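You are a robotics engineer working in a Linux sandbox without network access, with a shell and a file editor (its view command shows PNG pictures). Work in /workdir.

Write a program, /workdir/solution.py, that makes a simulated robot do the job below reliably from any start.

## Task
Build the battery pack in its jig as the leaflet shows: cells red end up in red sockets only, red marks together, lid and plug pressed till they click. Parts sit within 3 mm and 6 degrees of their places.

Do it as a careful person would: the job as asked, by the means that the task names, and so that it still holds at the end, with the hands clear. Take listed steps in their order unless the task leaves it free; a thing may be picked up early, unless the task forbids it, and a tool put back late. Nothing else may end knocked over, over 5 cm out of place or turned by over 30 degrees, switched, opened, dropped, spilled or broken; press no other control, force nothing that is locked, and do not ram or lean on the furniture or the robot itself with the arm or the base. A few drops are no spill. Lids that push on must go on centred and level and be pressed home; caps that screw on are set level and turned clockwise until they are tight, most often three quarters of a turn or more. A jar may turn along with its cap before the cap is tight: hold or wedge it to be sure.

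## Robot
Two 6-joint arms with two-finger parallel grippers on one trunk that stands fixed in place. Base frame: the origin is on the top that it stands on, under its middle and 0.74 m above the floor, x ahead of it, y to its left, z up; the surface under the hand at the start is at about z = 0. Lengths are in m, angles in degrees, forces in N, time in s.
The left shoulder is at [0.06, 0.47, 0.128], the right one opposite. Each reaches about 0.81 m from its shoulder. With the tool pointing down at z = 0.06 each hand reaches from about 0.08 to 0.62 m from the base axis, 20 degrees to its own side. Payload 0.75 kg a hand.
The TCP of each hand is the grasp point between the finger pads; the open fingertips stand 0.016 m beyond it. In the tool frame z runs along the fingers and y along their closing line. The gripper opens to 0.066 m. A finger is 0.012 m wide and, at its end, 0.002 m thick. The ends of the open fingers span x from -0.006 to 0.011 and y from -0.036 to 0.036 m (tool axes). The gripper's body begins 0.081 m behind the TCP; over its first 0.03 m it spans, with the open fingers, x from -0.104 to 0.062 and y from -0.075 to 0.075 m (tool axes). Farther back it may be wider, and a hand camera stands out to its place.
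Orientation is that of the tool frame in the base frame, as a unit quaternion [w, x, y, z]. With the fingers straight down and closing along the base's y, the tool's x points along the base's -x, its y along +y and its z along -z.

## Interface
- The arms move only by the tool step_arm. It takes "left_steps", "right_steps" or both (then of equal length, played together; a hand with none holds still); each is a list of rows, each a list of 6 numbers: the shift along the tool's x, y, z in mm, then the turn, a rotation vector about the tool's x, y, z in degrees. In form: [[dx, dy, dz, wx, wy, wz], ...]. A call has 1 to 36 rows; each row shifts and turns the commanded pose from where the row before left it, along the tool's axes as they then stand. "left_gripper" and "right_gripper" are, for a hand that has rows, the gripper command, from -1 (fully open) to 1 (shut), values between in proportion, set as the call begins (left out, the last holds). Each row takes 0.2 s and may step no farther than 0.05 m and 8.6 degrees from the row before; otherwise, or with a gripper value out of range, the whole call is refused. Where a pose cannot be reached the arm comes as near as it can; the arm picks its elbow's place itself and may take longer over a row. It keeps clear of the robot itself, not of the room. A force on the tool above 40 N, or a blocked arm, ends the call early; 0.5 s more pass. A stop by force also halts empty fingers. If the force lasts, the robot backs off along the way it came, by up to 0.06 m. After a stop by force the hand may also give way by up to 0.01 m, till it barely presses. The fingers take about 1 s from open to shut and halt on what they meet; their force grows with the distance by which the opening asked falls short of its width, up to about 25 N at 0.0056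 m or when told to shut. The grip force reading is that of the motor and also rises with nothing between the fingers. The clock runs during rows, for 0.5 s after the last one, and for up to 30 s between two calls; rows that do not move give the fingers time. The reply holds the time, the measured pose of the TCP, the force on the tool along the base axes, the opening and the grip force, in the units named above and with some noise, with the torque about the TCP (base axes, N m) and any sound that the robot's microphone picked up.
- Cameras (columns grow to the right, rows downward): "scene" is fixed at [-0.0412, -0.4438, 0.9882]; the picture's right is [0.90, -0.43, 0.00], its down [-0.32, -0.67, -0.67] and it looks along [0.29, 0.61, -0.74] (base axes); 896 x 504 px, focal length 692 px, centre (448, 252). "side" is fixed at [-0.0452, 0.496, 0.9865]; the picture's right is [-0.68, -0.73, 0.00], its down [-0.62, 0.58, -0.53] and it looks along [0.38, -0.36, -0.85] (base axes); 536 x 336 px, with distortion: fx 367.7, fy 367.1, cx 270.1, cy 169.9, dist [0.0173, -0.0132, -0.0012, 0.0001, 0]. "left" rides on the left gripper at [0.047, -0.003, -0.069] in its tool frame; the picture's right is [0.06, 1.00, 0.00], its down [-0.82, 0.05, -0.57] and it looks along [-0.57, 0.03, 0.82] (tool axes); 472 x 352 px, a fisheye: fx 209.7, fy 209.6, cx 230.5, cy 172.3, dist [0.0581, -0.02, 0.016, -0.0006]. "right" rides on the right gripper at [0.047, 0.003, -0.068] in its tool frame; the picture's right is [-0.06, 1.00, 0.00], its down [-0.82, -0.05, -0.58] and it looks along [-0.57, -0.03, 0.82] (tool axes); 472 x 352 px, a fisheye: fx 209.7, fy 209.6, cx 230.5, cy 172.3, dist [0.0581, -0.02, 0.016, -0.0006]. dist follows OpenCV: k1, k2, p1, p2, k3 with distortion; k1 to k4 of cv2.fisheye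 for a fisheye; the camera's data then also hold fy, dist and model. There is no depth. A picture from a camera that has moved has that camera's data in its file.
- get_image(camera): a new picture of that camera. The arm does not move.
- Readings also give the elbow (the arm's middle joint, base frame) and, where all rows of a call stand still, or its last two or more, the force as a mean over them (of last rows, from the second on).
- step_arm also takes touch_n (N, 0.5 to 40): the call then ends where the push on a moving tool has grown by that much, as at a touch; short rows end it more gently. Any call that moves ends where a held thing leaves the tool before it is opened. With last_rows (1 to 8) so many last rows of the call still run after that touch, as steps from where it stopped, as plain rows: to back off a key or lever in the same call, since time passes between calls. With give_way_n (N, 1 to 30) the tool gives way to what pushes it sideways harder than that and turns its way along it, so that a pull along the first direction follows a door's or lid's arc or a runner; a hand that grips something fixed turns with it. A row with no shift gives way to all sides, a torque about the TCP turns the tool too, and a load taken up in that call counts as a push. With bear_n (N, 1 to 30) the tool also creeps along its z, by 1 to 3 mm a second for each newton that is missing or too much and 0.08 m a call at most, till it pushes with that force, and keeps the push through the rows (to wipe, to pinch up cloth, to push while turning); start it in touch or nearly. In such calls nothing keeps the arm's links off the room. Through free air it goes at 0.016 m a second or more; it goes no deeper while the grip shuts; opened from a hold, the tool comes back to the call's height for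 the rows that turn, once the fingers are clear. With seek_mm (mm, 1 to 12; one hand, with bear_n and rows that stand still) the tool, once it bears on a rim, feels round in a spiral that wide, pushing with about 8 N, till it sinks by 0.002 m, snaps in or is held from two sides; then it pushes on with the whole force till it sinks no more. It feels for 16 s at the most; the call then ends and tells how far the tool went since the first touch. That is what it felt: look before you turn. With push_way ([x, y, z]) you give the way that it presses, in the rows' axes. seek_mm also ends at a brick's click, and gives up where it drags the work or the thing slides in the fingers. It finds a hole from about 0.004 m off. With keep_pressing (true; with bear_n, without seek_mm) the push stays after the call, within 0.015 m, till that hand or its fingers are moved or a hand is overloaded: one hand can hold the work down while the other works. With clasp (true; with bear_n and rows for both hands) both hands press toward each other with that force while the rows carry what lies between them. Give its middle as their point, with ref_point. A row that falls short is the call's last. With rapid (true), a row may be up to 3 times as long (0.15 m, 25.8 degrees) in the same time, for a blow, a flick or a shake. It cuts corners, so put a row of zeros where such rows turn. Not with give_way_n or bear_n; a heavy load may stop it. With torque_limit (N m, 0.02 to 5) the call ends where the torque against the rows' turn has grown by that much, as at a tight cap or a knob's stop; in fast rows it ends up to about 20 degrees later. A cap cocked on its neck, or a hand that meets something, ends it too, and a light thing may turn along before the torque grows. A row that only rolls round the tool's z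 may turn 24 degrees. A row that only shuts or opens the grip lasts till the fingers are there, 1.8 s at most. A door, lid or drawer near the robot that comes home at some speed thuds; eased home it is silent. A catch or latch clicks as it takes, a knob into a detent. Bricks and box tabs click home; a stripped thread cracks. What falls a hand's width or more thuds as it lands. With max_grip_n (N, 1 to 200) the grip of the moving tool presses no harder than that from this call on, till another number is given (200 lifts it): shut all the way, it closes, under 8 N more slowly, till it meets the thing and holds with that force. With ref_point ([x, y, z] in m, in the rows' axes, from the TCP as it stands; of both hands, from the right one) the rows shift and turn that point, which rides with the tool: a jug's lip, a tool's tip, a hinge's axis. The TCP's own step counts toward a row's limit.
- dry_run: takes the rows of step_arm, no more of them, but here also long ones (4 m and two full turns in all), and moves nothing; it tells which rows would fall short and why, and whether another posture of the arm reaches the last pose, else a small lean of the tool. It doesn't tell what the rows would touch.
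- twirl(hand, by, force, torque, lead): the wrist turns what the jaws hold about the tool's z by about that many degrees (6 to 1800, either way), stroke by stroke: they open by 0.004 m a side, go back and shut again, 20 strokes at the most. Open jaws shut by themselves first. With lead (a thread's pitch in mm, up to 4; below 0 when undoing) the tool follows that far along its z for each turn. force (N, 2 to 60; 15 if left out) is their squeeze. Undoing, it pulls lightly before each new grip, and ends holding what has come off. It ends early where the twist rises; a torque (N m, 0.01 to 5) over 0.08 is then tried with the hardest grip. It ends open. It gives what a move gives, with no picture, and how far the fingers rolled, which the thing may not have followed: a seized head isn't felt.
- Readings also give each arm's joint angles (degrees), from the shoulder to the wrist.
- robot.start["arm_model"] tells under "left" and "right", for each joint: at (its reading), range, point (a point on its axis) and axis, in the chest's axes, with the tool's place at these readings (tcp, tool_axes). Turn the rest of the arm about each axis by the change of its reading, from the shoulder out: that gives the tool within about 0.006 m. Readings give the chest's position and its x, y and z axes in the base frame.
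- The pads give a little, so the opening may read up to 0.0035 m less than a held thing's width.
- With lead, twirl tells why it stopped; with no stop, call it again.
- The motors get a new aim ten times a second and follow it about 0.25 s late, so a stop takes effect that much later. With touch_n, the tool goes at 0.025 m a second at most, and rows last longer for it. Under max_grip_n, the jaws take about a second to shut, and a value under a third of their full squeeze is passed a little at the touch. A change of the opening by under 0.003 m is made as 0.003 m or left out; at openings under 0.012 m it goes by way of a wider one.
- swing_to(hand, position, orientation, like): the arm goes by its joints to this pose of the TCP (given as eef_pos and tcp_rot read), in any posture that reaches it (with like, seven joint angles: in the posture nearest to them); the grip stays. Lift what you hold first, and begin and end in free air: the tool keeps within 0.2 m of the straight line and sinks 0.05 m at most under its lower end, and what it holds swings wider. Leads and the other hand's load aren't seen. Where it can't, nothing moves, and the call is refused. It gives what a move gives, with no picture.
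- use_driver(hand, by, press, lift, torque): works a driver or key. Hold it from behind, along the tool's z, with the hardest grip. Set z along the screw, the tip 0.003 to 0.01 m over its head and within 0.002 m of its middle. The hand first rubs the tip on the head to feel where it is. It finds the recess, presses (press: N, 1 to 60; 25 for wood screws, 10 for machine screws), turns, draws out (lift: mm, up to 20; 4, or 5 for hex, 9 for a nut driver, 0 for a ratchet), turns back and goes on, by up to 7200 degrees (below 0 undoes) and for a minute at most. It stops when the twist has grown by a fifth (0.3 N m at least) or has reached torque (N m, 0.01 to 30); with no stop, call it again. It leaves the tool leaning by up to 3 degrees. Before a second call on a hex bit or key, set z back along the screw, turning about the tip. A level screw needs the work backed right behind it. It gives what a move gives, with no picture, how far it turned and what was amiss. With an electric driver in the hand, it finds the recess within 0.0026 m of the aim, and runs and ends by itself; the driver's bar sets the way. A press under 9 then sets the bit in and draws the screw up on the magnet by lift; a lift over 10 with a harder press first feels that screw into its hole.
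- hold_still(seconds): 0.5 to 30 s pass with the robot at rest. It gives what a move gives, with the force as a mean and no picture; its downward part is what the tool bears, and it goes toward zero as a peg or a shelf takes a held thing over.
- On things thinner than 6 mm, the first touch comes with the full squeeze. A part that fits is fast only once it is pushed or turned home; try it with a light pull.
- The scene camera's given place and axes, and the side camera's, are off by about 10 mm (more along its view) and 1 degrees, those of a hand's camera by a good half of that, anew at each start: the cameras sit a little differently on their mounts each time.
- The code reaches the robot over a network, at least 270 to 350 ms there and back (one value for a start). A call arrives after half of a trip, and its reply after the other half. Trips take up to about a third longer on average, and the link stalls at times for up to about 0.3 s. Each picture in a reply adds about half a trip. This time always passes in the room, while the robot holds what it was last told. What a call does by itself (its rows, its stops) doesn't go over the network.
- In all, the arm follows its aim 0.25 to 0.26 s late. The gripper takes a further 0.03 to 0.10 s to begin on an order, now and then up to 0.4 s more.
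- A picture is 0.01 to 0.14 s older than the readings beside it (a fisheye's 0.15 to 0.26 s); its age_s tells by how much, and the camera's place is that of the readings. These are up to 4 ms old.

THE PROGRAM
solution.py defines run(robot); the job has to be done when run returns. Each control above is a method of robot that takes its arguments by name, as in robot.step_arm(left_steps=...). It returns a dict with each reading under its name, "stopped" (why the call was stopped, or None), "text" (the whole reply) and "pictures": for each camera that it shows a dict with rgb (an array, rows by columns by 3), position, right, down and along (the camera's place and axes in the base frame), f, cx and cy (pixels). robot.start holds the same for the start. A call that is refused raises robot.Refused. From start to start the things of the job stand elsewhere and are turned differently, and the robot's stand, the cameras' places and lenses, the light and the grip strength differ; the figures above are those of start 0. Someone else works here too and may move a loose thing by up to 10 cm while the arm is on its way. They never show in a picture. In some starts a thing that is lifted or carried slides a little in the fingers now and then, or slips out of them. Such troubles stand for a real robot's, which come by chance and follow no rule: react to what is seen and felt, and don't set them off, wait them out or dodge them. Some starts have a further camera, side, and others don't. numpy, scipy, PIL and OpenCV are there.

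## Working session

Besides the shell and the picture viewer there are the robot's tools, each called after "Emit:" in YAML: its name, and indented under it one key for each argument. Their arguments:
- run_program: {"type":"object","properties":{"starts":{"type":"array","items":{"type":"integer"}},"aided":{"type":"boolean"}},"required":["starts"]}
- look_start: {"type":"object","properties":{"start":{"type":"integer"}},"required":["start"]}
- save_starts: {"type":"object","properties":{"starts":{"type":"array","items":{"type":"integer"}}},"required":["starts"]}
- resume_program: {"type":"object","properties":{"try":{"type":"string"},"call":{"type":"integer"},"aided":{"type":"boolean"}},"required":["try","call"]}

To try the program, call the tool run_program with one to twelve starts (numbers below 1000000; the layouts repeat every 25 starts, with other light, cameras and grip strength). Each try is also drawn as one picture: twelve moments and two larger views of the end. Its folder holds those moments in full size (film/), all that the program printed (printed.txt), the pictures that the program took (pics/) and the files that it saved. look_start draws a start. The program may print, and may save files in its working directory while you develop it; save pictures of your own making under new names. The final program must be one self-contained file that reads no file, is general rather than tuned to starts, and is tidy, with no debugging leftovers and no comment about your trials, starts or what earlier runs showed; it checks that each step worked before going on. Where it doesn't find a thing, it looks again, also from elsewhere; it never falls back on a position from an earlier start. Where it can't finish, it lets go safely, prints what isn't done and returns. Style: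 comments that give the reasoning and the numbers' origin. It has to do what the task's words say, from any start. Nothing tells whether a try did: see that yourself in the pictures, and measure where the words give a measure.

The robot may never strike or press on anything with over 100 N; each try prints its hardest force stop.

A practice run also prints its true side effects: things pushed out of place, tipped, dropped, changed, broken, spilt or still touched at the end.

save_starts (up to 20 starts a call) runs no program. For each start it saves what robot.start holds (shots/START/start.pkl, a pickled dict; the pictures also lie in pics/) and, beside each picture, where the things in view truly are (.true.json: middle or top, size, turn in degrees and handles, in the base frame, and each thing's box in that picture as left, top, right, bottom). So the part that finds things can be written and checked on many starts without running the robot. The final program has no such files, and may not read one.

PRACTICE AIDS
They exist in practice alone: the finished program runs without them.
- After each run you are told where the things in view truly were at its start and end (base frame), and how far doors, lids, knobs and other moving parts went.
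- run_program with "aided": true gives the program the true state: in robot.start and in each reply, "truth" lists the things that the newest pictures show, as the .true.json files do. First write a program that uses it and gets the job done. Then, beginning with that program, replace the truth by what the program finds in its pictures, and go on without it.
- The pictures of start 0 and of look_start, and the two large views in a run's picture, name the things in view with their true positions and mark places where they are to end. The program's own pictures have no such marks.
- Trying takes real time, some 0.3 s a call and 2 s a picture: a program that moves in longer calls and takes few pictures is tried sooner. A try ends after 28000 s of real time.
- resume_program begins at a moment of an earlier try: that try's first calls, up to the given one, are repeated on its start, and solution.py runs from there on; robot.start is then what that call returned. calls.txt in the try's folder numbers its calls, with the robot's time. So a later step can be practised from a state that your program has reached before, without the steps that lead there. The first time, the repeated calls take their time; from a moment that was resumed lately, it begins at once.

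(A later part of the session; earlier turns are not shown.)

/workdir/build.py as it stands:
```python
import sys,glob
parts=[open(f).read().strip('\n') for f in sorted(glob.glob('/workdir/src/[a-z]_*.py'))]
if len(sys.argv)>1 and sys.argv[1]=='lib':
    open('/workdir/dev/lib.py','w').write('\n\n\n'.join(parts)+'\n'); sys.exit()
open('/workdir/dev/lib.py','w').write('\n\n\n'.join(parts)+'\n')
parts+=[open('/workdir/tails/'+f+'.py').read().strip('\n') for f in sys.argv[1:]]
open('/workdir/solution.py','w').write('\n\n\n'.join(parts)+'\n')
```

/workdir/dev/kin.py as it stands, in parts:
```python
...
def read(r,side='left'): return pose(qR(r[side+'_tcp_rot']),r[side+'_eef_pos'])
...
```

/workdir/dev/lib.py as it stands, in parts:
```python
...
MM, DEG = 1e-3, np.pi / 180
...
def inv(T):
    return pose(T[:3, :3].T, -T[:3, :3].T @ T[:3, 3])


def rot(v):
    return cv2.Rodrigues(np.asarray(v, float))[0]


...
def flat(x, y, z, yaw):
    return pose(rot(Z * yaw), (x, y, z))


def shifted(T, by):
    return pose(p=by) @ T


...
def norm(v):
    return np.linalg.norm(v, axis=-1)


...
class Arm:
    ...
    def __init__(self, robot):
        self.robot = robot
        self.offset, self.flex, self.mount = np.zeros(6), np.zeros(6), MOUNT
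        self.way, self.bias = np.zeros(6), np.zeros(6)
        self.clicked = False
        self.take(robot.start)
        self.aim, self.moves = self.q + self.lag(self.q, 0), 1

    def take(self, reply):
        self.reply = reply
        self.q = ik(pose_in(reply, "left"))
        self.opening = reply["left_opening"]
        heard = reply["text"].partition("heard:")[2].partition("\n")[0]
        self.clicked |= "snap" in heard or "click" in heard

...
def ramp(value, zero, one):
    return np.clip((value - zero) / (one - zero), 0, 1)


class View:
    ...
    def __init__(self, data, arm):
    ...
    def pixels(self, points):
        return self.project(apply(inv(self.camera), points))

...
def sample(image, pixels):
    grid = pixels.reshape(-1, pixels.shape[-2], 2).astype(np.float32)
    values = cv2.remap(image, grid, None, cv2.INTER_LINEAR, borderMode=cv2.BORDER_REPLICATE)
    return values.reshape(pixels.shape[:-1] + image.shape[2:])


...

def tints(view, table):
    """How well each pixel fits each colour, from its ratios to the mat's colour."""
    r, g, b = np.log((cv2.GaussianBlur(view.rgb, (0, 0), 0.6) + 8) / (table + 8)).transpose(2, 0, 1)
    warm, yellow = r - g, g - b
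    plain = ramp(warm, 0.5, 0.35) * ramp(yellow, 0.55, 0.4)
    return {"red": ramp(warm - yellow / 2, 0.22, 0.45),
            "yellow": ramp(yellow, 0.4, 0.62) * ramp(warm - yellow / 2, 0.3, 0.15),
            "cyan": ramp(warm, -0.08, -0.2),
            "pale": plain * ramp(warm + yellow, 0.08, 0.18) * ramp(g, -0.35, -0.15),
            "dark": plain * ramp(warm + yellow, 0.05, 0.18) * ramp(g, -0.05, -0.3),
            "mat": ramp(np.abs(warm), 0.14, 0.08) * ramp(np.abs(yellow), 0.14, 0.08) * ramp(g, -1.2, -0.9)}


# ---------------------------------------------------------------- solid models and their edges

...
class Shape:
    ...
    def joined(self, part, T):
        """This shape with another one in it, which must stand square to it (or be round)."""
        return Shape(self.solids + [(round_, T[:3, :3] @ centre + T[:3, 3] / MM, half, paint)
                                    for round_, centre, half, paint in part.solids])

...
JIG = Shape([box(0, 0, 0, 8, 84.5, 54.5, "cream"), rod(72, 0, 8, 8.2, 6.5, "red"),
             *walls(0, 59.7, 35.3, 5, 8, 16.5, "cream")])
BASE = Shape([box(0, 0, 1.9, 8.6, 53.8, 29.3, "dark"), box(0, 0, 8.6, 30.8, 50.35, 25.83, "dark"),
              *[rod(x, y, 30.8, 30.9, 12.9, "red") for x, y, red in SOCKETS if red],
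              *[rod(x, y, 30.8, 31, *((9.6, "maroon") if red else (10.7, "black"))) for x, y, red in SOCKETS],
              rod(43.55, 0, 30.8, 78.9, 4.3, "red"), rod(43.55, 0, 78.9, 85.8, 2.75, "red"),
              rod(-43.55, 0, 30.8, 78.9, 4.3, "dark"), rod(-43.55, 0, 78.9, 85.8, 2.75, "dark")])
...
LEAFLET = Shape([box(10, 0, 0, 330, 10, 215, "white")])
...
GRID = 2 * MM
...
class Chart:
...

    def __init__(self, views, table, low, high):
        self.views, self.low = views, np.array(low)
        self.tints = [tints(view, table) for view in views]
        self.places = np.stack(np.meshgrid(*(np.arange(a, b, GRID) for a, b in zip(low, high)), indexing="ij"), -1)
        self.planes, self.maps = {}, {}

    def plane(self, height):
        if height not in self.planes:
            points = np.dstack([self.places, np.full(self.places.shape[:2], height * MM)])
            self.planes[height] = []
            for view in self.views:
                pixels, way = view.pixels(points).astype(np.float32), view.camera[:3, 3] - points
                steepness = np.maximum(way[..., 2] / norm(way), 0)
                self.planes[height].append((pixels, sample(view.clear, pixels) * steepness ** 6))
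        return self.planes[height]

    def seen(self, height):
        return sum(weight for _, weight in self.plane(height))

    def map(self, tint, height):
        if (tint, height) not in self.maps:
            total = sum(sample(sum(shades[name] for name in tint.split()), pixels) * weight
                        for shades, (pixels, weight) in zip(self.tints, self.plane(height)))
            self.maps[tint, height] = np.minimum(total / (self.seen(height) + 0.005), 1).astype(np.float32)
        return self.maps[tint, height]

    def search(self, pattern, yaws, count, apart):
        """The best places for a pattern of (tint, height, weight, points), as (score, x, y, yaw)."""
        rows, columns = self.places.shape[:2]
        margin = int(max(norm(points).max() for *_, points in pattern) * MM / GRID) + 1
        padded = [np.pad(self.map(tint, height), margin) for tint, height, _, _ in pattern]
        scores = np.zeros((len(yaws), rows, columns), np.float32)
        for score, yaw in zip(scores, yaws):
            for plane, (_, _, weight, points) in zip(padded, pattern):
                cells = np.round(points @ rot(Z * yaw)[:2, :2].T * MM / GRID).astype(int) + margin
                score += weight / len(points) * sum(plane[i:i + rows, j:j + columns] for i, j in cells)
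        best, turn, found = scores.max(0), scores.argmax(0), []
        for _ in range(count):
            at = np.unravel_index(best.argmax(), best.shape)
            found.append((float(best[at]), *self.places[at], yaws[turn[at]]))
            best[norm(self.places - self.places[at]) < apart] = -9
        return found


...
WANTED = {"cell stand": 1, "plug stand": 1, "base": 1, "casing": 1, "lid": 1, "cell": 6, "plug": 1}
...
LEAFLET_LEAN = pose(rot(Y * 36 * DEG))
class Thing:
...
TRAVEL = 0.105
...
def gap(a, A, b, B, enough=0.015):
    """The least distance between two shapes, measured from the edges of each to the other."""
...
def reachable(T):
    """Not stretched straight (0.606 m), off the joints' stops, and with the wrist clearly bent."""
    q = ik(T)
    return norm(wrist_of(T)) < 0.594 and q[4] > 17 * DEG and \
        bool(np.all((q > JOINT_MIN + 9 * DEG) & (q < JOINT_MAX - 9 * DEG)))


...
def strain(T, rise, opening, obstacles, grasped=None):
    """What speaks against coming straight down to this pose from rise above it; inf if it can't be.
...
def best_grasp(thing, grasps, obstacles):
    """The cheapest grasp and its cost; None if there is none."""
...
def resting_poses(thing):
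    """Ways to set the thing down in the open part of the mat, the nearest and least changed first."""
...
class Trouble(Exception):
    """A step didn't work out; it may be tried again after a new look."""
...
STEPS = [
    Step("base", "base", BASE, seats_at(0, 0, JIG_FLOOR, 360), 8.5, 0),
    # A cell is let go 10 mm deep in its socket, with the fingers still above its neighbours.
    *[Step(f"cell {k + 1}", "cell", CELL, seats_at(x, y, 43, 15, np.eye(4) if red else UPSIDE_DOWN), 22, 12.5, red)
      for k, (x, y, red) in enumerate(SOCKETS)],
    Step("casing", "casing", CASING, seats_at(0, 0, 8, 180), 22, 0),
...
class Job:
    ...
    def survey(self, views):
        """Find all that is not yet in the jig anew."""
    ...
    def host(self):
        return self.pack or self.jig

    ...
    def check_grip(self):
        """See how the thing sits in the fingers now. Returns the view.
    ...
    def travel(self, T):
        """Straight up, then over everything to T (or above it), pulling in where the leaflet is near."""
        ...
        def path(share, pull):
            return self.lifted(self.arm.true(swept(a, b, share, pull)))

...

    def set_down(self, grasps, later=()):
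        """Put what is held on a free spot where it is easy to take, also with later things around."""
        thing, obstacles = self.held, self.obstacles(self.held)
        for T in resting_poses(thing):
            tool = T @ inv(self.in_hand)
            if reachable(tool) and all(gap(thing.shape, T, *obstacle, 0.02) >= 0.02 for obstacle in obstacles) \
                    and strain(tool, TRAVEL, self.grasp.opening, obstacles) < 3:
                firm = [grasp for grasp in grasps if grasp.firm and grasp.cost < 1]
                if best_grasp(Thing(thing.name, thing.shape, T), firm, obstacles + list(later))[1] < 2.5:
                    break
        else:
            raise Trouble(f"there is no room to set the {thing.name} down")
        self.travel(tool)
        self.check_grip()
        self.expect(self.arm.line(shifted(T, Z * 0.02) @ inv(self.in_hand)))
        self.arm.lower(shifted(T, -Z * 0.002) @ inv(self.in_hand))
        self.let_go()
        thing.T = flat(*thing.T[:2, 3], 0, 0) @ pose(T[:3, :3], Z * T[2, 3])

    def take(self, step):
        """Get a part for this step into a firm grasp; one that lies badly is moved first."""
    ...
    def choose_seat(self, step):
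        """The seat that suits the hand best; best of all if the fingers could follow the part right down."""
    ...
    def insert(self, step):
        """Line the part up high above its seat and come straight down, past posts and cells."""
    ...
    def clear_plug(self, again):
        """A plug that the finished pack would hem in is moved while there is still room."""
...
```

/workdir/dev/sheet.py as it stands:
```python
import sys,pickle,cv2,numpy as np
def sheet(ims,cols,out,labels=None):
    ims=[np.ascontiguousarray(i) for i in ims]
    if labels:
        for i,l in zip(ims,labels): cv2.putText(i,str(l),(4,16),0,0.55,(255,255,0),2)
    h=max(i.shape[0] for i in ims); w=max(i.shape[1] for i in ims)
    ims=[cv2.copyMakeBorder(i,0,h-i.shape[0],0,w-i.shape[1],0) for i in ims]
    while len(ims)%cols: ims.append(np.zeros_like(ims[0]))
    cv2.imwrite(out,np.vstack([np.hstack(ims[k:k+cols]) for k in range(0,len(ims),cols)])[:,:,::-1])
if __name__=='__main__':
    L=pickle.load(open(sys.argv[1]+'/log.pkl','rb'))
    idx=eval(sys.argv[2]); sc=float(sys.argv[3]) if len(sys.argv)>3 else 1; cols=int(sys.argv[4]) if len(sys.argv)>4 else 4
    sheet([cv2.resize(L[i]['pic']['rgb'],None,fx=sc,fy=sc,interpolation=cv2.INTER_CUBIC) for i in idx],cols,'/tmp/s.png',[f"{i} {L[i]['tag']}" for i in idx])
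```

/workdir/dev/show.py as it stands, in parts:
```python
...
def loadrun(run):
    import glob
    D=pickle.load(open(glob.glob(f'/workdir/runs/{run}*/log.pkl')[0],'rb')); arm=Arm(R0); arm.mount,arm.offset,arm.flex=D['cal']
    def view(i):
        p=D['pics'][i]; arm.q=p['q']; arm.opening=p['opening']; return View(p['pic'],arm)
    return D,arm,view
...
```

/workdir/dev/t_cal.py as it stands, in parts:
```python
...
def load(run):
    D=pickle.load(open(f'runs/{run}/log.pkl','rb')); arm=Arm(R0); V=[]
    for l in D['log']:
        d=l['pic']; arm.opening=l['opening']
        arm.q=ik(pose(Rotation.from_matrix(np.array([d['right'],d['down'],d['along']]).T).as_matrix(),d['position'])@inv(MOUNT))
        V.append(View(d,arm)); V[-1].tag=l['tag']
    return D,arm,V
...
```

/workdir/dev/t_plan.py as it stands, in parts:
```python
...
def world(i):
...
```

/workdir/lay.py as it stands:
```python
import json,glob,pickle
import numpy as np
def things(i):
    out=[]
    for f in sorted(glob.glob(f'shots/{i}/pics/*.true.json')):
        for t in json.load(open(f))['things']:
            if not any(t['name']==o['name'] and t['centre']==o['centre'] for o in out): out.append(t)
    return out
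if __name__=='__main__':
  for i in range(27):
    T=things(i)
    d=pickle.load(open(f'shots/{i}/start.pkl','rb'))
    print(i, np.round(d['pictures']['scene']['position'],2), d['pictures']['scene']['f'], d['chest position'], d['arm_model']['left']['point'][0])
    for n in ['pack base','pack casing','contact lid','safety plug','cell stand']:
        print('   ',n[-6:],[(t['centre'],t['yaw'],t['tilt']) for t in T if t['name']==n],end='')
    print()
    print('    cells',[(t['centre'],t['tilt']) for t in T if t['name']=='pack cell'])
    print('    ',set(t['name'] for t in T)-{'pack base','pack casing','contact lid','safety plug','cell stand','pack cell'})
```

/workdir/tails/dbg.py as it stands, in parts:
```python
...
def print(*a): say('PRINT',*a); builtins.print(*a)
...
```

Emit:
run_program:
  starts: [6,7,8,9,10,11,12,13,14,15]
  aided: true

```text
start 6: the program ran to its end; ended at 933 s after 500 calls; force stops 0; side effects: none; picture: runs/017_start6/film.png
truly, at the start (base frame, m): pack base middle [0.217, 0.248, 0.043], turned 83.0 degrees; pack cell middle [0.284, 0.3, 0.035], turned -9.0 degrees; pack cell middle [0.267, 0.424, 0.04], turned -81.0 degrees; pack cell middle [0.318, 0.432, 0.04], turned -81.0 degrees; pack cell middle [0.325, 0.385, 0.04], turned -81.0 degrees; pack cell middle [0.475, 0.223, 0.035], turned -158.0 degrees; pack cell middle [0.369, 0.44, 0.04], turned -81.0 degrees; pack casing middle [0.478, -0.037, 0.035], turned 107.0 degrees; contact lid middle [0.264, 0.025, 0.01], turned -124.0 degrees; safety plug middle [0.474, 0.391, 0.012], turned -19.0 degrees; motor arm middle [0.387, -0.273, 0.018], turned -89.0 degrees; motor arm middle [0.458, -0.273, 0.018], turned -86.0 degrees; motor arm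 middle [0.315, -0.273, 0.018], turned -93.0 degrees; cell stand middle [0.322, 0.409, 0.011], turned -81.0 degrees; leaflet middle [0.679, -0.505, 0.133], turned -90.0 degrees; motor arm middle [0.252, -0.273, 0.018], turned -88.0 degrees
truly, at the end (base frame, m): pack base middle [0.36, 0.215, 0.051], turned -90.0 degrees; pack cell middle [0.349, 0.239, 0.051], turned -55.0 degrees; pack cell middle [0.348, 0.215, 0.051], turned -110.0 degrees; pack cell middle [0.348, 0.19, 0.051], turned -111.0 degrees; pack cell middle [0.372, 0.19, 0.051], turned 159.0 degrees; pack cell middle [0.372, 0.215, 0.051], turned -125.0 degrees; pack cell middle [0.372, 0.24, 0.051], turned -125.0 degrees; pack casing middle [0.361, 0.214, 0.051], turned 90.0 degrees; contact lid middle [0.361, 0.214, 0.098], turned -90.0 degrees; safety plug middle [0.36, 0.226, 0.115], turned 92.0 degrees; motor arm middle [0.387, -0.273, 0.018], turned -89.0 degrees; motor arm middle [0.458, -0.273, 0.018], turned -86.0 degrees; motor arm middle [0.315, -0.273, 0.018], turned -93.0 degrees; cell stand middle [0.321, 0.409, 0.011], turned -81.0 degrees; leaflet middle [0.679, -0.505, 0.133], turned -90.0 degrees; motor arm middle [0.252, -0.273, 0.018], turned -88.0 degrees
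The battery pack is built.

start 7: the simulator could not run this start; take another

start 8: the simulator could not run this start; take another

start 9: the simulator could not run this start; take another

start 10: the simulator could not run this start; take another

start 11: the program ran to its end; ended at 927 s after 494 calls; force stops 0; side effects: none; picture: runs/017_start11/film.png
truly, at the start (base frame, m): pack base middle [0.111, 0.176, 0.043], turned -62.0 degrees; pack cell middle [0.089, 0.268, 0.035], turned -95.0 degrees; pack cell middle [0.208, 0.398, 0.04], turned -91.0 degrees; pack cell middle [0.361, 0.468, 0.035], turned 89.0 degrees; pack cell middle [0.259, 0.349, 0.04], turned -91.0 degrees; pack cell middle [0.388, 0.29, 0.035], turned 164.0 degrees; pack cell middle [0.312, 0.397, 0.04], turned -91.0 degrees; pack casing middle [0.398, 0.201, 0.035], turned 51.0 degrees; contact lid middle [0.288, 0.028, 0.01], turned 100.0 degrees; safety plug middle [0.446, 0.31, 0.007], turned 169.0 degrees; leaflet middle [0.579, -0.505, 0.133], turned -90.0 degrees; motor arm middle [0.358, -0.273, 0.018], turned -86.0 degrees; motor arm middle [0.287, -0.273, 0.018], turned -89.0 degrees; cell stand middle [0.26, 0.373, 0.011], turned -91.0 degrees; plug stand middle [0.385, 0.375, 0.007], turned -90.0 degrees; motor arm middle [0.215, -0.273, 0.018], turned -93.0 degrees
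truly, at the end (base frame, m): pack base middle [0.26, 0.215, 0.051], turned -90.0 degrees; pack cell middle [0.249, 0.189, 0.051], turned -95.0 degrees; pack cell middle [0.273, 0.189, 0.051], turned -150.0 degrees; pack cell middle [0.273, 0.214, 0.051], turned 88.0 degrees; pack cell middle [0.248, 0.214, 0.051], turned -119.0 degrees; pack cell middle [0.249, 0.239, 0.051], turned 103.0 degrees; pack cell middle [0.273, 0.239, 0.051], turned -123.0 degrees; pack casing middle [0.26, 0.214, 0.051], turned -90.0 degrees; contact lid middle [0.26, 0.215, 0.097], turned -90.0 degrees; safety plug middle [0.26, 0.227, 0.113], turned -90.0 degrees; leaflet middle [0.579, -0.505, 0.133], turned -90.0 degrees; motor arm middle [0.358, -0.273, 0.018], turned -86.0 degrees; cell stand middle [0.26, 0.373, 0.011], turned -91.0 degrees; motor arm middle [0.287, -0.273, 0.018], turned -89.0 degrees; plug stand middle [0.385, 0.375, 0.007], turned -90.0 degrees; motor arm middle [0.215, -0.273, 0.018], turned -93.0 degrees
The battery pack is built.

start 12: the simulator could not run this start; take another

start 13: the program ran to its end; ended at 950 s after 523 calls; force stops 0; side effects: none; picture: runs/017_start13/film.png
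truly, at the start (base frame, m): pack base middle [0.247, 0.079, 0.043], turned -20.0 degrees; pack cell middle [0.172, 0.278, 0.035], turned 108.0 degrees; pack cell middle [0.262, 0.38, 0.04], turned -72.0 degrees; pack cell middle [0.25, 0.504, 0.035], turned 85.0 degrees; pack cell middle [0.327, 0.351, 0.04], turned -72.0 degrees; pack cell middle [0.479, 0.18, 0.035], turned 24.0 degrees; pack cell middle [0.361, 0.413, 0.04], turned -72.0 degrees; pack casing middle [0.441, -0.01, 0.035], turned -82.0 degrees; contact lid middle [0.244, -0.059, 0.01], turned -169.0 degrees; safety plug middle [0.472, 0.508, 0.007], turned -180.0 degrees; motor arm middle [0.387, -0.273, 0.018], turned -89.0 degrees; cell stand middle [0.319, 0.373, 0.011], turned -72.0 degrees; motor arm middle [0.458, -0.273, 0.018], turned -86.0 degrees; motor arm middle [0.315, -0.273, 0.018], turned -93.0 degrees; leaflet middle [0.679, -0.505, 0.133], turned -90.0 degrees; motor arm middle [0.252, -0.273, 0.018], turned -88.0 degrees
truly, at the end (base frame, m): pack base middle [0.361, 0.214, 0.051], turned -90.0 degrees; pack cell middle [0.373, 0.215, 0.051], turned 169.0 degrees; pack cell middle [0.373, 0.19, 0.051], turned 3.0 degrees; pack cell middle [0.348, 0.189, 0.051], turned -4.0 degrees; pack cell middle [0.373, 0.24, 0.051], turned -86.0 degrees; pack cell middle [0.348, 0.24, 0.051], turned -35.0 degrees; pack cell middle [0.348, 0.214, 0.051], turned -103.0 degrees; pack casing middle [0.36, 0.215, 0.051], turned 90.0 degrees; contact lid middle [0.361, 0.215, 0.098], turned -90.0 degrees; safety plug middle [0.36, 0.227, 0.115], turned 90.0 degrees; motor arm middle [0.387, -0.273, 0.018], turned -89.0 degrees; motor arm middle [0.458, -0.273, 0.018], turned -86.0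 degrees; cell stand middle [0.319, 0.373, 0.011], turned -72.0 degrees; motor arm middle [0.315, -0.273, 0.018], turned -93.0 degrees; leaflet middle [0.679, -0.505, 0.133], turned -90.0 degrees; motor arm middle [0.252, -0.273, 0.018], turned -88.0 degrees
The battery pack is built.

start 14: the program ran to its end; ended at 111 s after 43 calls; force stops 0; side effects: cp base is still touched; picture: runs/017_start14/film.png
truly, at the start (base frame, m): pack base middle [0.43, -0.062, 0.043], turned -13.0 degrees; pack cell middle [0.123, 0.305, 0.035], turned 135.0 degrees; pack cell middle [0.209, 0.435, 0.04], turned -86.0 degrees; pack cell middle [0.261, 0.438, 0.04], turned -86.0 degrees; pack cell middle [0.264, 0.39, 0.04], turned -86.0 degrees; pack cell middle [0.382, 0.283, 0.035], turned -21.0 degrees; pack cell middle [0.313, 0.442, 0.04], turned -86.0 degrees; pack casing middle [0.399, 0.123, 0.035], turned -146.0 degrees; contact lid middle [0.231, 0.032, 0.01], turned -74.0 degrees; safety plug middle [0.417, 0.499, 0.007], turned 1.0 degrees; flight camera middle [0.325, -0.141, 0.013], turned -78.0 degrees; flight controller middle [0.255, -0.14, 0.005], turned -104.0 degrees; speed controller middle [0.175, -0.14, 0.005], turned -82.0 degrees; click-in battery middle [0.415, -0.17, 0.015], turned -95.0 degrees; cell stand middle [0.263, 0.414, 0.011], turned -86.0 degrees; plug stand middle [0.385, 0.375, 0.007], turned -90.0 degrees
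truly, at the end (base frame, m): pack base middle [0.429, -0.062, 0.071], turned -13.0 degrees; pack cell middle [0.123, 0.305, 0.035], turned 135.0 degrees; pack cell middle [0.209, 0.435, 0.04], turned -86.0 degrees; pack cell middle [0.261, 0.438, 0.04], turned -86.0 degrees; pack cell middle [0.264, 0.39, 0.04], turned -86.0 degrees; pack cell middle [0.382, 0.283, 0.035], turned -21.0 degrees; pack cell middle [0.313, 0.442, 0.04], turned -86.0 degrees; pack casing middle [0.399, 0.123, 0.035], turned -146.0 degrees; contact lid middle [0.231, 0.032, 0.01], turned -74.0 degrees; safety plug middle [0.417, 0.499, 0.007], turned 1.0 degrees; click-in battery middle [0.415, -0.17, 0.015], turned -95.0 degrees; flight camera middle [0.325, -0.141, 0.013], turned -78.0 degrees; flight controller middle [0.255, -0.14, 0.005], turned -104.0 degrees; motor arm middle [0.358, -0.273, 0.018], turned -86.0 degrees; motor arm middle [0.287, -0.273, 0.018], turned -89.0 degrees; speed controller middle [0.175, -0.14, 0.005], turned -82.0 degrees
base: there is no room to set the base down
base: there is no room to set the base down
base: there is no room to set the base down
base: there is no room to set the base down
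base: there is no room to set the base down
base: there is no room to set the base down
base: there is no room to set the base down
base: there is no room to set the base down
Stopped: gave up on the base. Not done: base, cell 1, cell 2, cell 3, cell 4, cell 5, cell 6, casing, lid, plug.
hand: there is no room to set the base down
hand: there is no room to set the base down
hand: there is no room to set the base down
hand: there is no room to set the base down
hand: there is no room to set the base down
hand: there is no room to set the base down
hand: there is no room to set the base down
hand: there is no room to set the base down
CRASH

start 15: the program did not end by itself; ended at 57 s after 31 calls; force stops 0; side effects: none; picture: runs/017_start15/film.png
truly, at the start (base frame, m): pack base middle [0.199, 0.189, 0.043], turned 2.0 degrees; pack cell middle [0.226, 0.272, 0.035], turned -152.0 degrees; pack cell middle [0.298, 0.414, 0.04], turned -90.0 degrees; pack cell middle [0.388, 0.503, 0.035], turned 122.0 degrees; pack cell middle [0.35, 0.366, 0.04], turned -90.0 degrees; pack cell middle [0.499, 0.271, 0.035], turned -112.0 degrees; pack cell middle [0.402, 0.414, 0.04], turned -90.0 degrees; pack casing middle [0.482, -0.044, 0.035], turned -36.0 degrees; contact lid middle [0.327, 0.005, 0.01], turned -87.0 degrees; safety plug middle [0.523, 0.389, 0.011], turned 97.0 degrees; speed controller middle [0.275, -0.14, 0.005], turned -82.0 degrees; flight controller middle [0.355, -0.14, 0.005], turned -104.0 degrees; cell stand middle [0.35, 0.39, 0.011], turned -90.0 degrees; flight camera middle [0.425, -0.141, 0.013], turned -78.0 degrees; plug stand middle [0.493, 0.393, 0.007], turned -61.0 degrees; click-in battery middle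 [0.515, -0.17, 0.015], turned -95.0 degrees
truly, at the end (base frame, m): pack base middle [0.199, 0.189, 0.043], turned 2.0 degrees; pack cell middle [0.226, 0.272, 0.035], turned -152.0 degrees; pack cell middle [0.298, 0.414, 0.04], turned -90.0 degrees; pack cell middle [0.388, 0.503, 0.035], turned 122.0 degrees; pack cell middle [0.35, 0.366, 0.04], turned -90.0 degrees; pack cell middle [0.499, 0.271, 0.035], turned -112.0 degrees; pack cell middle [0.402, 0.414, 0.04], turned -90.0 degrees; pack casing middle [0.482, -0.044, 0.035], turned -36.0 degrees; contact lid middle [0.327, 0.005, 0.01], turned -87.0 degrees; safety plug middle [0.523, 0.389, 0.011], turned 97.0 degrees; cell stand middle [0.35, 0.39, 0.011], turned -90.0 degrees; motor arm middle [0.315, -0.273, 0.018], turned -93.0 degrees; motor arm middle [0.252, -0.273, 0.018], turned -88.0 degrees; motor arm middle [0.387, -0.273, 0.018], turned -89.0 degrees; plug stand middle [0.493, 0.393, 0.007], turned -61.0 degrees; motor arm middle [0.458, -0.273, 0.018], turned -86.0 degrees
```

```bash
cd /workdir; ls runs | grep 017; for s in 7 8 9 10 12 15; do echo "== $s: $(ls runs/017_start$s 2>/dev/null | tr '\n' ' ')"; tail -2 runs/017_start$s/log.txt 2>/dev/null| cut -c1-150; tail -3 runs/017_start$s/printed.txt 2>/dev/null; done; free -m; nproc; df -h /workdir /tmp | cat; cat /sys/fs/cgroup/memory.max /sys/fs/cgroup/memory.peak /sys/fs/cgroup/memory.events 2>/dev/null; du -sh runs; python dev/summ.py 017 | cut -c1-400
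```

```text
017_start10
017_start11
017_start12
017_start13
017_start14
017_start15
017_start6
017_start7
017_start8
017_start9
== 7: log.txt pics printed.txt solution.py 
== 8: log.txt pics printed.txt solution.py 
== 9: log.txt pics printed.txt solution.py 
== 10: log.txt pics printed.txt solution.py 
== 12: log.txt pics printed.txt solution.py 
== 15: calls.txt film film.png log.txt pics printed.txt solution.py 
               total        used        free      shared  buff/cache   available
Mem:            3984         352        3441          13         412        3632
Swap:              0           0           0
2
Filesystem      Size  Used Avail Use% Mounted on
/dev/vda        252G  3.3G   78G   5% /
/dev/vda        252G  3.3G   78G   5% /
1.8G	runs
start6 BUILT pre:0(Fpl)~+3s casing:1(Fca) t 933.1 cpu 79
start7 FAILED 
start8 FAILED 
start9 FAILED 
start10 FAILED 
start11 BUILT c4:2 c6:1~+38s plug:1s(Fpl) t 926.8 cpu 73
start12 FAILED 
start13 BUILT base:3 c3:2~+40s c5:4~+42s~+44s plug:1s~+13s t 950.1 cpu 67
start14 FAILED base:0(Fba)<there is no room to set the base down><there is no room to set the base down><there is no room to set the base down><there is no room to set the base down><there is no room to set the base down><there is no room to set the base down><there is no room to set the base down><there is no room to set the base down><gave up on the base. Not done: base, cell 1, ><there is no ro
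start15 FAILED 
```

```bash
cd /workdir && (dmesg 2>/dev/null | grep -i -E "killed process|out of memory" | tail -6 | cut -c1-170); cat dev/t_det.py; cat dev/t_cal.py | head -40; cat dev/dims.py | head -30
```

```text
from dims import *
NM={'pack base':'base','pack casing':'casing','contact lid':'lid','safety plug':'plug','pack cell':'cell','cell stand':'cell stand','plug stand':'plug stand'}
stat={}
for run in (sys.argv[1:] or RUNS):
    tr,arm,V,jig,table=ready(run); A=align(run,tr,jig); t0=time.time()
    ch=Chart(V[:15],table,*BENCH); things=[Thing('jig',JIG,jig)]; log=[]
    for n,c in WANTED.items(): things+=detect(ch,n,c,things,log)
    msg=[]; good=set()
    for t in tr:
        if t['name'] not in NM: continue
        n=NM[t['name']]; c=apply(A,np.array(t['centre'])); m=[x for x in things if x.name==n and norm(x.middle-c)<.012]
        if n=='cell': m=[x for x in m if abs(x.T[2,2]-np.cos(t['tilt']*DEG))<.2]
        if n in('base','lid'): m=[x for x in m if abs(wrap(heading(x.T)-t['yaw']*DEG))<.1]
        if n=='plug': m=[x for x in m if x.T[:3,2]@truthpose(t)[:3,2]>.9]
        if not m: msg.append(('MISS',n,t['centre'],[(k,round(s,2),round(q,2),cn) for nn,k,s,q,cn,x in log if nn==n and norm(x.middle-c)<.02]))
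        else: good.add(id(m[0].T)); stat.setdefault(n+' err',[]).append(norm(m[0].middle-c)*1e3)
    for nn,k,s,q,cn,x in log:
        true=any(NM.get(t['name'])==nn and norm(x.middle-apply(A,np.array(t['centre'])))<.015 for t in tr)
        if id(x.T) in good: stat.setdefault(f'{nn}{k} true',[]).append((s,q))
        elif not true and q>.3: stat.setdefault(f'{nn}{k} false',[]).append((s,q))
    print(run,round(time.time()-t0,1),msg,[('FALSE',x.name,x.middle*1e3) for x in things[1:] if id(x.T) not in good])
for k in sorted(stat):
    v=np.array(stat[k]); print(k,len(v),'min',v.min(0).round(2),'med',np.median(v,0).round(2),'max',v.max(0).round(2))
from lib import *; import pickle,sys,time
from sheet import sheet
np.set_printoptions(precision=2,suppress=True,linewidth=190)
U=np.r_[[1e3]*3,[57.3]*3]
class R0:
    start=dict(left_tcp_rot=[0,0,1,0],left_eef_pos=[.3,.4,.2],left_opening=.066,text="")
def load(run):
    D=pickle.load(open(f'runs/{run}/log.pkl','rb')); arm=Arm(R0); V=[]
    for l in D['log']:
        d=l['pic']; arm.opening=l['opening']
        arm.q=ik(pose(Rotation.from_matrix(np.array([d['right'],d['down'],d['along']]).T).as_matrix(),d['position'])@inv(MOUNT))
        V.append(View(d,arm)); V[-1].tag=l['tag']
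    return D,arm,V
def draw(view,items,sc=3,crop=None,gam=1):
    im=cv2.resize((255*(view.rgb/255)**gam).astype(np.uint8),None,fx=sc,fy=sc,interpolation=cv2.INTER_CUBIC); allp=[]
    for it in items:
        sh,T=it[:2]; P,px,n,c=visible_edges(view,sh,T,it[2] if len(it)>2 else ())
        if not len(P): continue
        off,w=find_edges(view.contrast,px,n,c,2); allp.append(px)
        for p,o,ww in zip(px,off,w): cv2.circle(im,tuple(np.round(((p+.5)*sc-.5)*8).astype(int)),8,(0,255,0) if ww>0 and abs(o)<1 else (255,0,255),-1,cv2.LINE_AA,3)
    if crop:
        c=((np.vstack(allp).min(0)+np.vstack(allp).max(0))/2*sc).astype(int) if allp else (600,200); im=cv2.copyMakeBorder(im,crop,crop,crop,crop,0)[c[1]+crop//2+crop//8:c[1]+crop*3//2-crop//8,c[0]+crop//2:c[0]+crop*3//2]
    return im
def sight(view,jig,doubt,reaches):
    f=track(JIG,jig,[view],doubt,reaches=reaches); f.T=inv(view.camera)@f.T; return f
def hunt(view,table,low,high):
    s,x,y,yaw=Chart([view],table,low,high).search(THE_JIG.pattern,turns(10),1,.05)[0]
    return s,flat(x,y,0,yaw)
def boot(run,verbose=True):
    D,arm,V=load(run); t0=time.time(); S=V[:9]; table=table_colour(S)
    fg=fit_fingers(S); arm.mount=inv(fg.T)
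    for v in V: v.update()
    H=[hunt(v,table,(.12,.05),(.55,.4)) for v in V[:15]]
    F=[sight(v,T,spread(15,15,4,6),(12,8,5,3,2,2)) for v,(s,T) in zip(V,H)]
    if verbose: print(run,'fing',round(fg.quality,2),log6(inv(MOUNT)@inv(fg.T))*U,'\n  s',np.array([h[0] for h in H]),'\n  q',np.array([f.quality for f in F]))
    ok=[i for i in range(15) if H[i][0]>.55 and F[i].quality>.55 and F[i].count>150]
    T=H[max(ok,key=lambda i:H[i][0])][1]
    jig,res,x=calibrate(arm,[(V[i].q,F[i]) for i in ok],fg,T)
    for v in V: v.update()
    F=[sight(v,jig,spread(3,3,1,1),(5,3,2,2)) for v in V]; ok=[i for i,f in enumerate(F) if f.quality>.55 and f.count>150]
from t_cal import *
from scipy.spatial import cKDTree
CAL=pickle.load(open('/tmp/cal.pkl','rb'))
def ready(run):
    D,arm,V=load(run); arm.mount,arm.offset,arm.flex,jig,table=CAL[run]
    for v in V: v.update()
    tr={}
    for l in D['log']:
        for t in l['truth'] or []: tr[(t['name'],*t['centre'])]=t
    return list(tr.values()),arm,V,jig,table
def truthpose(t):
    c=t['centre']; T=flat(c[0],c[1],0,t['yaw']*DEG)
    if t['name']=='safety plug': return flat(*c,t['yaw']*DEG)@pose(rot(X*np.pi/2))
    if t['name']=='pack cell': return flat(c[0],c[1],c[2]-.035,0)
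    return T
def align(run,tr,jig):
    # the waist offset turns my world about the shoulder
    a=wrap(heading(jig)+np.pi/2); return pose(p=SHOULDER)@flat(0,0,0,a)@pose(p=-SHOULDER)
def gather(name,runs=RUNS):
    out=[]
    for run in runs:
        tr,arm,V,jig,table=ready(run); A=align(run,tr,jig)
        for t in tr:
            if t['name']==name: out.append([run,A@truthpose(t),[v for v in V if v.tag==name],V,t])
    return out
def fitdims(maker,d,free,G,doubt,rounds=5):
    d={k:v+.0013*(i+1)**1.5 for i,(k,v) in enumerate(d.items())}
    for rnd in range(rounds):
        sh=Shape(maker(d)); alts=[Shape(maker({**d,k:d[k]+1e-6})) for k in free]
        A=np.eye(len(free))*.05; b=np.zeros(len(free)); qs=[]; rs=[]; wide=rnd<rounds-3
```

```bash
cd /workdir && cat > dev/t_mem.py <<'E'
from show import *
import resource
mb=lambda:resource.getrusage(resource.RUSAGE_SELF).ru_maxrss//1024
print('import',mb()); D,arm,view=loadrun('017_start11'); print('log',mb())
V=[view(i) for i in range(15)]; print('views',mb()); t0=time.process_time()
j=Job.__new__(Job); j.table=D['table']; j.jig=Thing('jig',JIG,D['things'][0][1]); j.pack=None; j.perched=[]; j.wanted=dict(WANTED); j.fixed=[0,0]
j.survey(V); print('survey',mb(),time.process_time()-t0,[(t.name,(t.middle*1e3).round()) for t in j.things])
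E
python dev/t_mem.py
```

```text
import 95
log 144
views 218
survey 900 5.048589681 [('jig', array([263., 212.,   8.])), ('cell stand', array([264., 370.,  12.])), ('plug stand', array([389., 371.,   8.])), ('base', array([114., 174.,  44.])), ('casing', array([401., 197.,  36.])), ('lid', array([289.,  25.,  10.])), ('cell', array([392., 286.,  36.])), ('cell', array([366., 464.,  36.])), ('cell', array([ 92., 266.,  36.])), ('cell', array([263., 346.,  40.])), ('cell', array([316., 393.,  41.])), ('cell', array([212., 396.,  41.])), ('plug', array([450., 305.,   9.]))]
```

```bash
cd /workdir && python - <<'E'
p='/workdir/src/e_find.py'; s=open(p).read()
a=s.index('    def __init__(self, views, table, low, high):'); b=s.index('    def search(self, pattern')
s=s[:a]+'''    def __init__(self, views, table, low, high):
        self.views, self.planes = views, {}
        self.tints = [np.dstack([tints(view, table), np.ones_like(view.clear)]) * view.clear[..., None]
                      for view in views]
        self.places = np.stack(np.meshgrid(*(np.arange(a, b, GRID) for a, b in zip(low, high)), indexing="ij"), -1)

    def plane(self, height):
        """Each tint's share at every place so many mm up; a view counts the more the steeper it looks."""
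        if height not in self.planes:
            points = np.dstack([self.places, np.full(self.places.shape[:2], height * MM)])
            total = np.zeros((*points.shape[:2], len(TINTS) + 1), np.float32)
            for view, shades in zip(self.views, self.tints):
                eye = view.camera[:3, 3]
                near = np.ix_(*(np.abs(axis - at) < 0.35 for axis, at in zip((points[:, 0, 0], points[0, :, 1]), eye)))
                if points[near].size:
                    steepness = np.maximum(eye[2] - height * MM, 0) / norm(eye - points[near])
                    total[near] += sample(shades, view.pixels(points[near])) * steepness[..., None] ** 6
            self.planes[height] = total[..., :-1] / (total[..., -1:] + 0.005)
        return self.planes[height]

    def map(self, names, height):
        return np.minimum(sum(self.plane(height)[..., TINTS.index(name)] for name in names.split()), 1)

'''+s[b:]
a=s.index('        scores = np.zeros((len(yaws)'); b=s.index('        for _ in range(count):\n            at =')
s=s[:a]+'''        best, turn, found = np.full((rows, columns), -9.0), np.zeros((rows, columns)), []
        for yaw in yaws:
            score = np.zeros((rows, columns), np.float32)
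            for plane, (_, _, weight, points) in zip(padded, pattern):
                cells = np.round(points @ rot(Z * yaw)[:2, :2].T * MM / GRID).astype(int) + margin
                score += weight / len(points) * sum(plane[i:i + rows, j:j + columns] for i, j in cells)
            turn[score > best] = yaw
            best = np.maximum(best, score)
'''+s[b:]
s=s.replace("yaws[turn[at]]","turn[at]")
open(p,'w').write(s)
p='/workdir/src/c_view.py'; s=open(p).read()
a=s.index('def tints(view, table):'); b=s.index('# ---------------------------------------------------------------- solid models')
s=s[:a]+'''TINTS = ("red", "yellow", "cyan", "pale", "dark", "mat")


def tints(view, table):
    """How well each pixel fits each of the TINTS, from its ratios to the mat's colour."""
    r, g, b = np.log((cv2.GaussianBlur(view.rgb, (0, 0), 0.6) + 8) / (table + 8)).transpose(2, 0, 1)
    warm, yellow = r - g, g - b
    plain = ramp(warm, 0.5, 0.35) * ramp(yellow, 0.55, 0.4)
    return np.dstack([ramp(warm - yellow / 2, 0.22, 0.45),
                      ramp(yellow, 0.4, 0.62) * ramp(warm - yellow / 2, 0.3, 0.15),
                      ramp(warm, -0.08, -0.2),
                      plain * ramp(warm + yellow, 0.08, 0.18) * ramp(g, -0.35, -0.15),
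                      plain * ramp(warm + yellow, 0.05, 0.18) * ramp(g, -0.05, -0.3),
                      ramp(np.abs(warm), 0.14, 0.08) * ramp(np.abs(yellow), 0.14, 0.08) * ramp(g, -1.2, -0.9)])


'''+s[b:]
open(p,'w').write(s)
E
python build.py dbg; python dev/t_mem.py; grep -v "^   fit" runs/017_start14/log.txt | head -4 | cut -c1-600; python - <<'E'
import sys; sys.path.insert(0,'/workdir/dev')
from lib import *
import pickle
D=pickle.load(open('/workdir/runs/017_start11/log.pkl','rb')); print(D['table'].dtype)
E
```

```text
import 95
log 144
views 218
survey 361 6.354717194 [('jig', array([263., 212.,   8.])), ('cell stand', array([264., 370.,  12.])), ('plug stand', array([389., 371.,   8.])), ('base', array([114., 174.,  44.])), ('casing', array([401., 197.,  36.])), ('lid', array([289.,  25.,  10.])), ('cell', array([392., 286.,  36.])), ('cell', array([366., 464.,  36.])), ('cell', array([ 92., 266.,  36.])), ('cell', array([263., 346.,  40.])), ('cell', array([316., 393.,  41.])), ('cell', array([212., 396.,  41.])), ('plug', array([450., 305.,   9.]))]
 SURVEY pic 14 jig [258 216   8]; cell stand [259 416  12]; plug stand [382 377   7]; base [430 -61  44]; casing [397 125  37]; lid [230  33  11]; cell1 [379 285  36]; cell1 [258 440  40]; cell1 [121 305  36]; cell-1 [261 392  41]; cell-1 [206 436  39]; cell-1 [309 443  41]; plug [414 501   7]; leaflet [583 222 128]
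STEP base t 56.1
 PICK base [429.6 -60.5  44.1] FETCH 51.7 66 tilt 40 cost 6.3 q [-64.  50.  57.  39.  53. -71.]
PRINT base: there is no room to set the base down
float32
```

```bash
cd /workdir && head -30 dev/t_plan.py | cut -c1-220; for s in 6 11 13; do grep -E "SLID|DROP" runs/017_start$s/log.txt; done; grep -v "^   fit" runs/017_start13/log.txt | awk '/STEP base/,/STEP cell 1/;/STEP cell 5/,/STEP cell 6/' | cut -c1-170
```

```text
import sys,time; sys.path.insert(0,'/workdir')
from lib import *
import os; os.chdir('/workdir')
import lay
NM={'pack base':('base',BASE),'pack casing':('casing',CASING),'contact lid':('lid',LID),'safety plug':('plug',PLUG),'pack cell':('cell',CELL),'cell stand':('cell stand',CELL_STAND),'plug stand':('plug stand',PLUG_STAND)}
def world(i):
    out=[Thing('foot',ARM_FOOT,flat(.06,.47,0,0)),Thing('pole',CAMERA_POLE,flat(.035,0,0,0))]
    for t in lay.things(i):
        c=t['centre']; T=flat(c[0],c[1],0,t.get('yaw',0)*DEG)
        if t['name']=='leaflet' and c[1]>0: out.append(Thing('leaflet',LEAFLET,flat(c[0],c[1],0,(t['yaw']+90)*DEG)@pose(p=-X*.096)@LEAFLET_LEAN))
        if t['name'] not in NM: continue
        if t['name']=='safety plug': T=flat(*c,t['yaw']*DEG)@pose(rot(X*np.pi/2))
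        if t['name']=='pack cell': T=flat(*c,0)@(UPSIDE_DOWN if t['tilt']>90 else np.eye(4))
        if any(norm(o.T[:3,3]-T[:3,3])<.004 for o in out): continue
        out.append(Thing(*NM[t['name']],T))
    return out
if __name__=='__main__':
  for i in range(25):
    W=world(i); t0=time.time(); msg=[]
    for n in ('base','cell','casing','lid','plug'):
        for th in [t for t in W if t.name==n]:
            obs=[(o.shape,o.T) for o in W if o is not th]
            G=grasps_of(n,th.T[2,2]>0)
            f=lambda g:g.cost+strain(th.T@g.T,.1,g.opening,obs,[(th.shape,th.T)])
            g,c=cheapest([g for g in G if g.firm],lambda g:g.cost,f); tag=''
            if g is None: g,c=cheapest(G,lambda g:g.cost,f); tag='*'
            if c>2.5 or tag: msg.append(f"{n}{tag} r{norm(th.T[:2,3]-SHOULDER[:2]):.2f} c{c:.1f}"+(f" w{g.width} t{np.arccos(-(th.T@g.T)[2,2])/DEG:.0f}" if g else ''))
            W.remove(th)
    print(i,round(time.time()-t0,1),len(W),'; '.join(msg))
 SLID plug +3s [-1.   0.5  2.5  0.3 -6.3 -0.5] pic 17
 SLID cell +38s [ 0.9  0.2 -1.9  0.5  1.7 -0. ] pic 69
 SLID cell +40s [ 0.  -0.1 -0.3  0.3  2.8  0. ] pic 49
 SLID cell +42s [ 0.8 -0.1  2.  -0.3  4.6  0. ] pic 66
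 SLID cell +44s [-0.1  0.   0.1  0.8  2.8 -0.1] pic 67
 SLID plug +13s [-0.5  0.   2.9 -0.4  1.6 -0.3] pic 102
STEP base t 49.0
 PICK base [245.3  74.8  45.1] firm 51.7 66 tilt 1 cost 0.4 q [-64.  24.  95.  -1.  61. -43.]
  line [-1.2 -1.1 12.5 -0.8 -0.2 -0. ] -> [-2.   0.   6.5 -0.2 -0.1 -0. ] F [-3.0, 1.8, 10.1]
  line [-2.   0.   6.5 -0.2 -0.1 -0. ] -> [-1.5  0.1 10.8  0.   0.2 -0.1] F [0.7, -0.6, -4.1]
  line [ 0.1 -0.7 12.4  0.  -0.1  0.1] -> [-1.   1.7  6.  -0.1  0.3  0.3] F [-2.8, 2.8, 15.7]
  line [-1.   1.7  6.  -0.1  0.3  0.3] -> [-1.   3.7  8.5  0.1  0.9  0.4] F [0.7, -0.3, -4.7]
  line [-0.2  0.1 11.   0.1  0.3  0.1] -> [0.5 0.2 2.2 0.1 0.1 0.1] F [1.9, -0.4, 1.9]
  line [0.5 0.2 2.2 0.1 0.1 0.1] -> [ 0.7 -0.4  0.1 -0.  -0.1 -0.2] F [-0.4, 1.0, 7.3]
 INSPECT True 
STEP cell 1 t 187.1
STEP cell 5 t 497.1
 PICK cell [254.9 499.   35.7] firm 21 40 tilt 0 cost 0.1 q [  8. -22. 143.   0.  59.  -7.]
  line [-0.6  0.5 25.3 -0.6  0.1  0. ] -> [ 0.4 -1.7 22.4 -0.5 -0.9 -0. ] F [-1.0, 0.5, 11.4]
  line [ 0.4 -1.7 22.4 -0.5 -0.9 -0. ] -> [-1.1  0.2 26.5 -0.2 -0.9 -0. ] F [3.2, -1.8, -3.3]
 SLID cell +42s [ 0.8 -0.1  2.  -0.3  4.6  0. ] pic 66
 SLID cell +44s [-0.1  0.   0.1  0.8  2.8 -0.1] pic 67
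  line [-0.1 -0.1 24.3  0.1 -0.3  0. ] -> [ 0.8 -1.6 20.4 -0.4 -0.3  0. ] F [0.2, 0.3, 12.2]
  line [ 0.8 -1.6 20.4 -0.4 -0.3  0. ] -> [ 0.6 -1.4 24.2 -0.4 -0.2  0. ] F [1.1, 0.0, -4.2]
  line [ 0.2  0.3 25.5  0.2  0.5 -0. ] -> [ 0.6 -1.6 20.4 -0.4 -0.1  0. ] F [-0.3, -0.5, 12.6]
  line [ 0.6 -1.6 20.4 -0.4 -0.1  0. ] -> [ 1.5 -1.3 24.5  0.  -0.1  0. ] F [1.1, -1.3, -3.9]
  line [-1.2  0.5 24.1  0.8  0.6 -0. ] -> [-0.7  0.9 15.6  0.2  0.4 -0. ] F [-0.8, 0.1, 2.4]
  line [-0.7  0.9 15.6  0.2  0.4 -0. ] -> [-0.7  0.6 12.6  0.   0.3 -0. ] F [-0.6, 0.3, 2.9]
 INSPECT True 
STEP cell 6 t 631.0
```

```bash
cd /workdir && python - <<'E'
p='/workdir/src/g_job.py'; s=open(p).read()
a=s.index('    def set_down(self, grasps, later=()):'); b=s.index('        self.travel(tool)\n        self.check_grip()')
s=s[:a]+'''    def free_spot(self, grasps, later):
        """A pose on the mat for what is held: clear of other things and easy to take, also later."""
        thing, obstacles = self.held, self.obstacles(self.held)
        firm = [grasp for grasp in grasps if grasp.firm and grasp.cost < 1]
        best, least = None, np.inf
        for T in resting_poses(thing):
            tool = T @ inv(self.in_hand)
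            room = reachable(tool) and min(gap(thing.shape, T, *obstacle, 0.02) for obstacle in obstacles + later)
            if room > 0.008:
                cost = (0.02 - room) / 0.004 + strain(tool, TRAVEL, self.grasp.opening, obstacles)
                if cost < least - 1:
                    cost += min(30, best_grasp(Thing(thing.name, thing.shape, T), firm, obstacles + later)[1])
                if cost < least - 1:
                    best, least = T, cost
                if least < 5:
                    break
        if best is None:
            raise Trouble(f"there is no room to set the {thing.name} down")
        return best

    def set_down(self, grasps, later=()):
        thing, T = self.held, self.free_spot(grasps, list(later))
        tool = T @ inv(self.in_hand)
'''+s[b:]
open(p,'w').write(s)
E
python build.py dbg
cat > dev/t_job.py <<'E'
"""offline: the job's decisions on true layouts, no robot. python dev/t_job.py [layouts]"""
from t_plan import *
import lib
def jig_x(i):
    for t in lay.things(i):
        if t['name']=='leaflet' and t['centre'][1]<0: return t['centre'][0]-.319
    return {t['name']:t['centre'][0] for t in lay.things(i)}['flight camera']-.065
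class A: clicked=False
class Fake(Job):
    def __init__(s,i):
        W=world(i); s.fixed=[t for t in W if t.name in('foot','pole','leaflet')]; s.jig=Thing('jig',JIG,flat(jig_x(i),.215,0,-np.pi/2))
        s.things=[s.jig]+[t for t in W if t not in s.fixed]; s.pack=s.held=None; s.msg=[]; s.arm=A(); s.perched=[]
        if len(s.fixed)<3: s.fixed.append(Thing('leaflet',LEAFLET,flat(jig_x(i)+.319-.096,.215,0,0)@LEAFLET_LEAN))
    def pick(s,t,g):
        c=g.cost+strain(t.T@g.T,TRAVEL,g.opening,s.obstacles(t)); s.held,s.grasp,s.in_hand=t,g,inv(g.T)
        if c>3.5 or not g.firm: s.msg.append(f"{t.name}{'' if g.firm else '*'} c{c:.0f} w{g.width:.0f} t{np.arccos(-(t.T@g.T)[2,2])/DEG:.0f}")
    def set_down(s,grasps,later=()):
        t0=time.time(); T=s.free_spot(grasps,list(later)); s.msg.append(f'->{(T[:2,3]*1e3).round().astype(int)}'+f' {time.time()-t0:.0f}s'*(time.time()-t0>3)); s.held.T=T; s.held=None
    def put(s,step):
        seat=s.choose_seat(step); tool=s.host.T@seat@inv(s.in_hand)
        c=strain(shifted(tool,Z*step.let_go*MM),.04,min(s.grasp.opening,round(s.grasp.width)+9),s.obstacles(s.held))
        if c>7: s.msg.append(f'seat {step.label} c{c:.0f}')
        s.things.remove(s.held); s.held=None
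        if s.pack: s.pack.shape=s.pack.shape.joined(step.shape,step.seats[0])
        else: s.pack=Thing('pack',BASE,s.jig.T@step.seats[0]); s.things.append(s.pack)
def play(j,hook=None):
    try:
        j.clear_plug(0)
        for step in STEPS:
            j.take(step)
            if hook: hook(j,step)
            j.put(step)
    except Trouble as e: j.msg.append(f'TROUBLE {e}')
if __name__=='__main__':
  for i in (map(int,sys.argv[1:]) if sys.argv[1:] else range(25)):
    j=Fake(i); t0=time.time(); n=len(j.things); play(j); print(i,f'{time.time()-t0:.0f}s n{n}','; '.join(j.msg),flush=True)
E
python dev/t_job.py
```

```text
0 2s n12 lid* c9 w23 t30; ->[360  40]
1 2s n13 lid* c9 w59 t50; ->[340  20]; plug* c7 w30 t0; ->[480 400]
2 2s n12 casing* c9 w3 t30; ->[480 160]
3 2s n12 plug* c4 w22 t0; ->[480 440]
4 2s n13 casing* c8 w59 t50; ->[480 160]; lid* c7 w23 t20; ->[340  20]; plug* c4 w22 t0; ->[440 440]
5 2s n12 casing* c5 w59 t30; ->[480 160]
6 2s n12 casing* c6 w59 t40; ->[360  40]
7 3s n12 plug c6 w22 t30; ->[440 320]
8 2s n11 casing* c7 w3 t20; ->[480 160]; plug* c5 w22 t0; ->[480 260]
9 2s n13 lid* c8 w59 t40; ->[380  60]; plug* c7 w30 t0; ->[400 420]
10 2s n13 casing* c7 w3 t20; ->[380  60]
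11 2s n13 plug* c5 w22 t10; ->[420 300]
12 2s n12 
13 2s n12 casing c4 w59 t20
14 3s n13 base* c6 w52 t40; ->[160 160]
15 2s n13 casing* c6 w59 t40; ->[480 160]; plug* c4 w22 t5; ->[460 340]
16 2s n12 casing* c7 w3 t20; ->[480 160]
17 2s n12 plug* c4 w22 t10; ->[480 280]
18 2s n12 
19 2s n12 base* c5 w9 t0; ->[160   0]; plug* c4 w22 t0; ->[480 440]
20 2s n13 
21 2s n12 plug* c4 w22 t0; ->[480 440]
22 2s n12 casing* c7 w3 t20; ->[380  60]; plug* c4 w22 t0; ->[440 440]
23 2s n12 
24 2s n12 casing* c7 w3 t20; ->[380  60]
```

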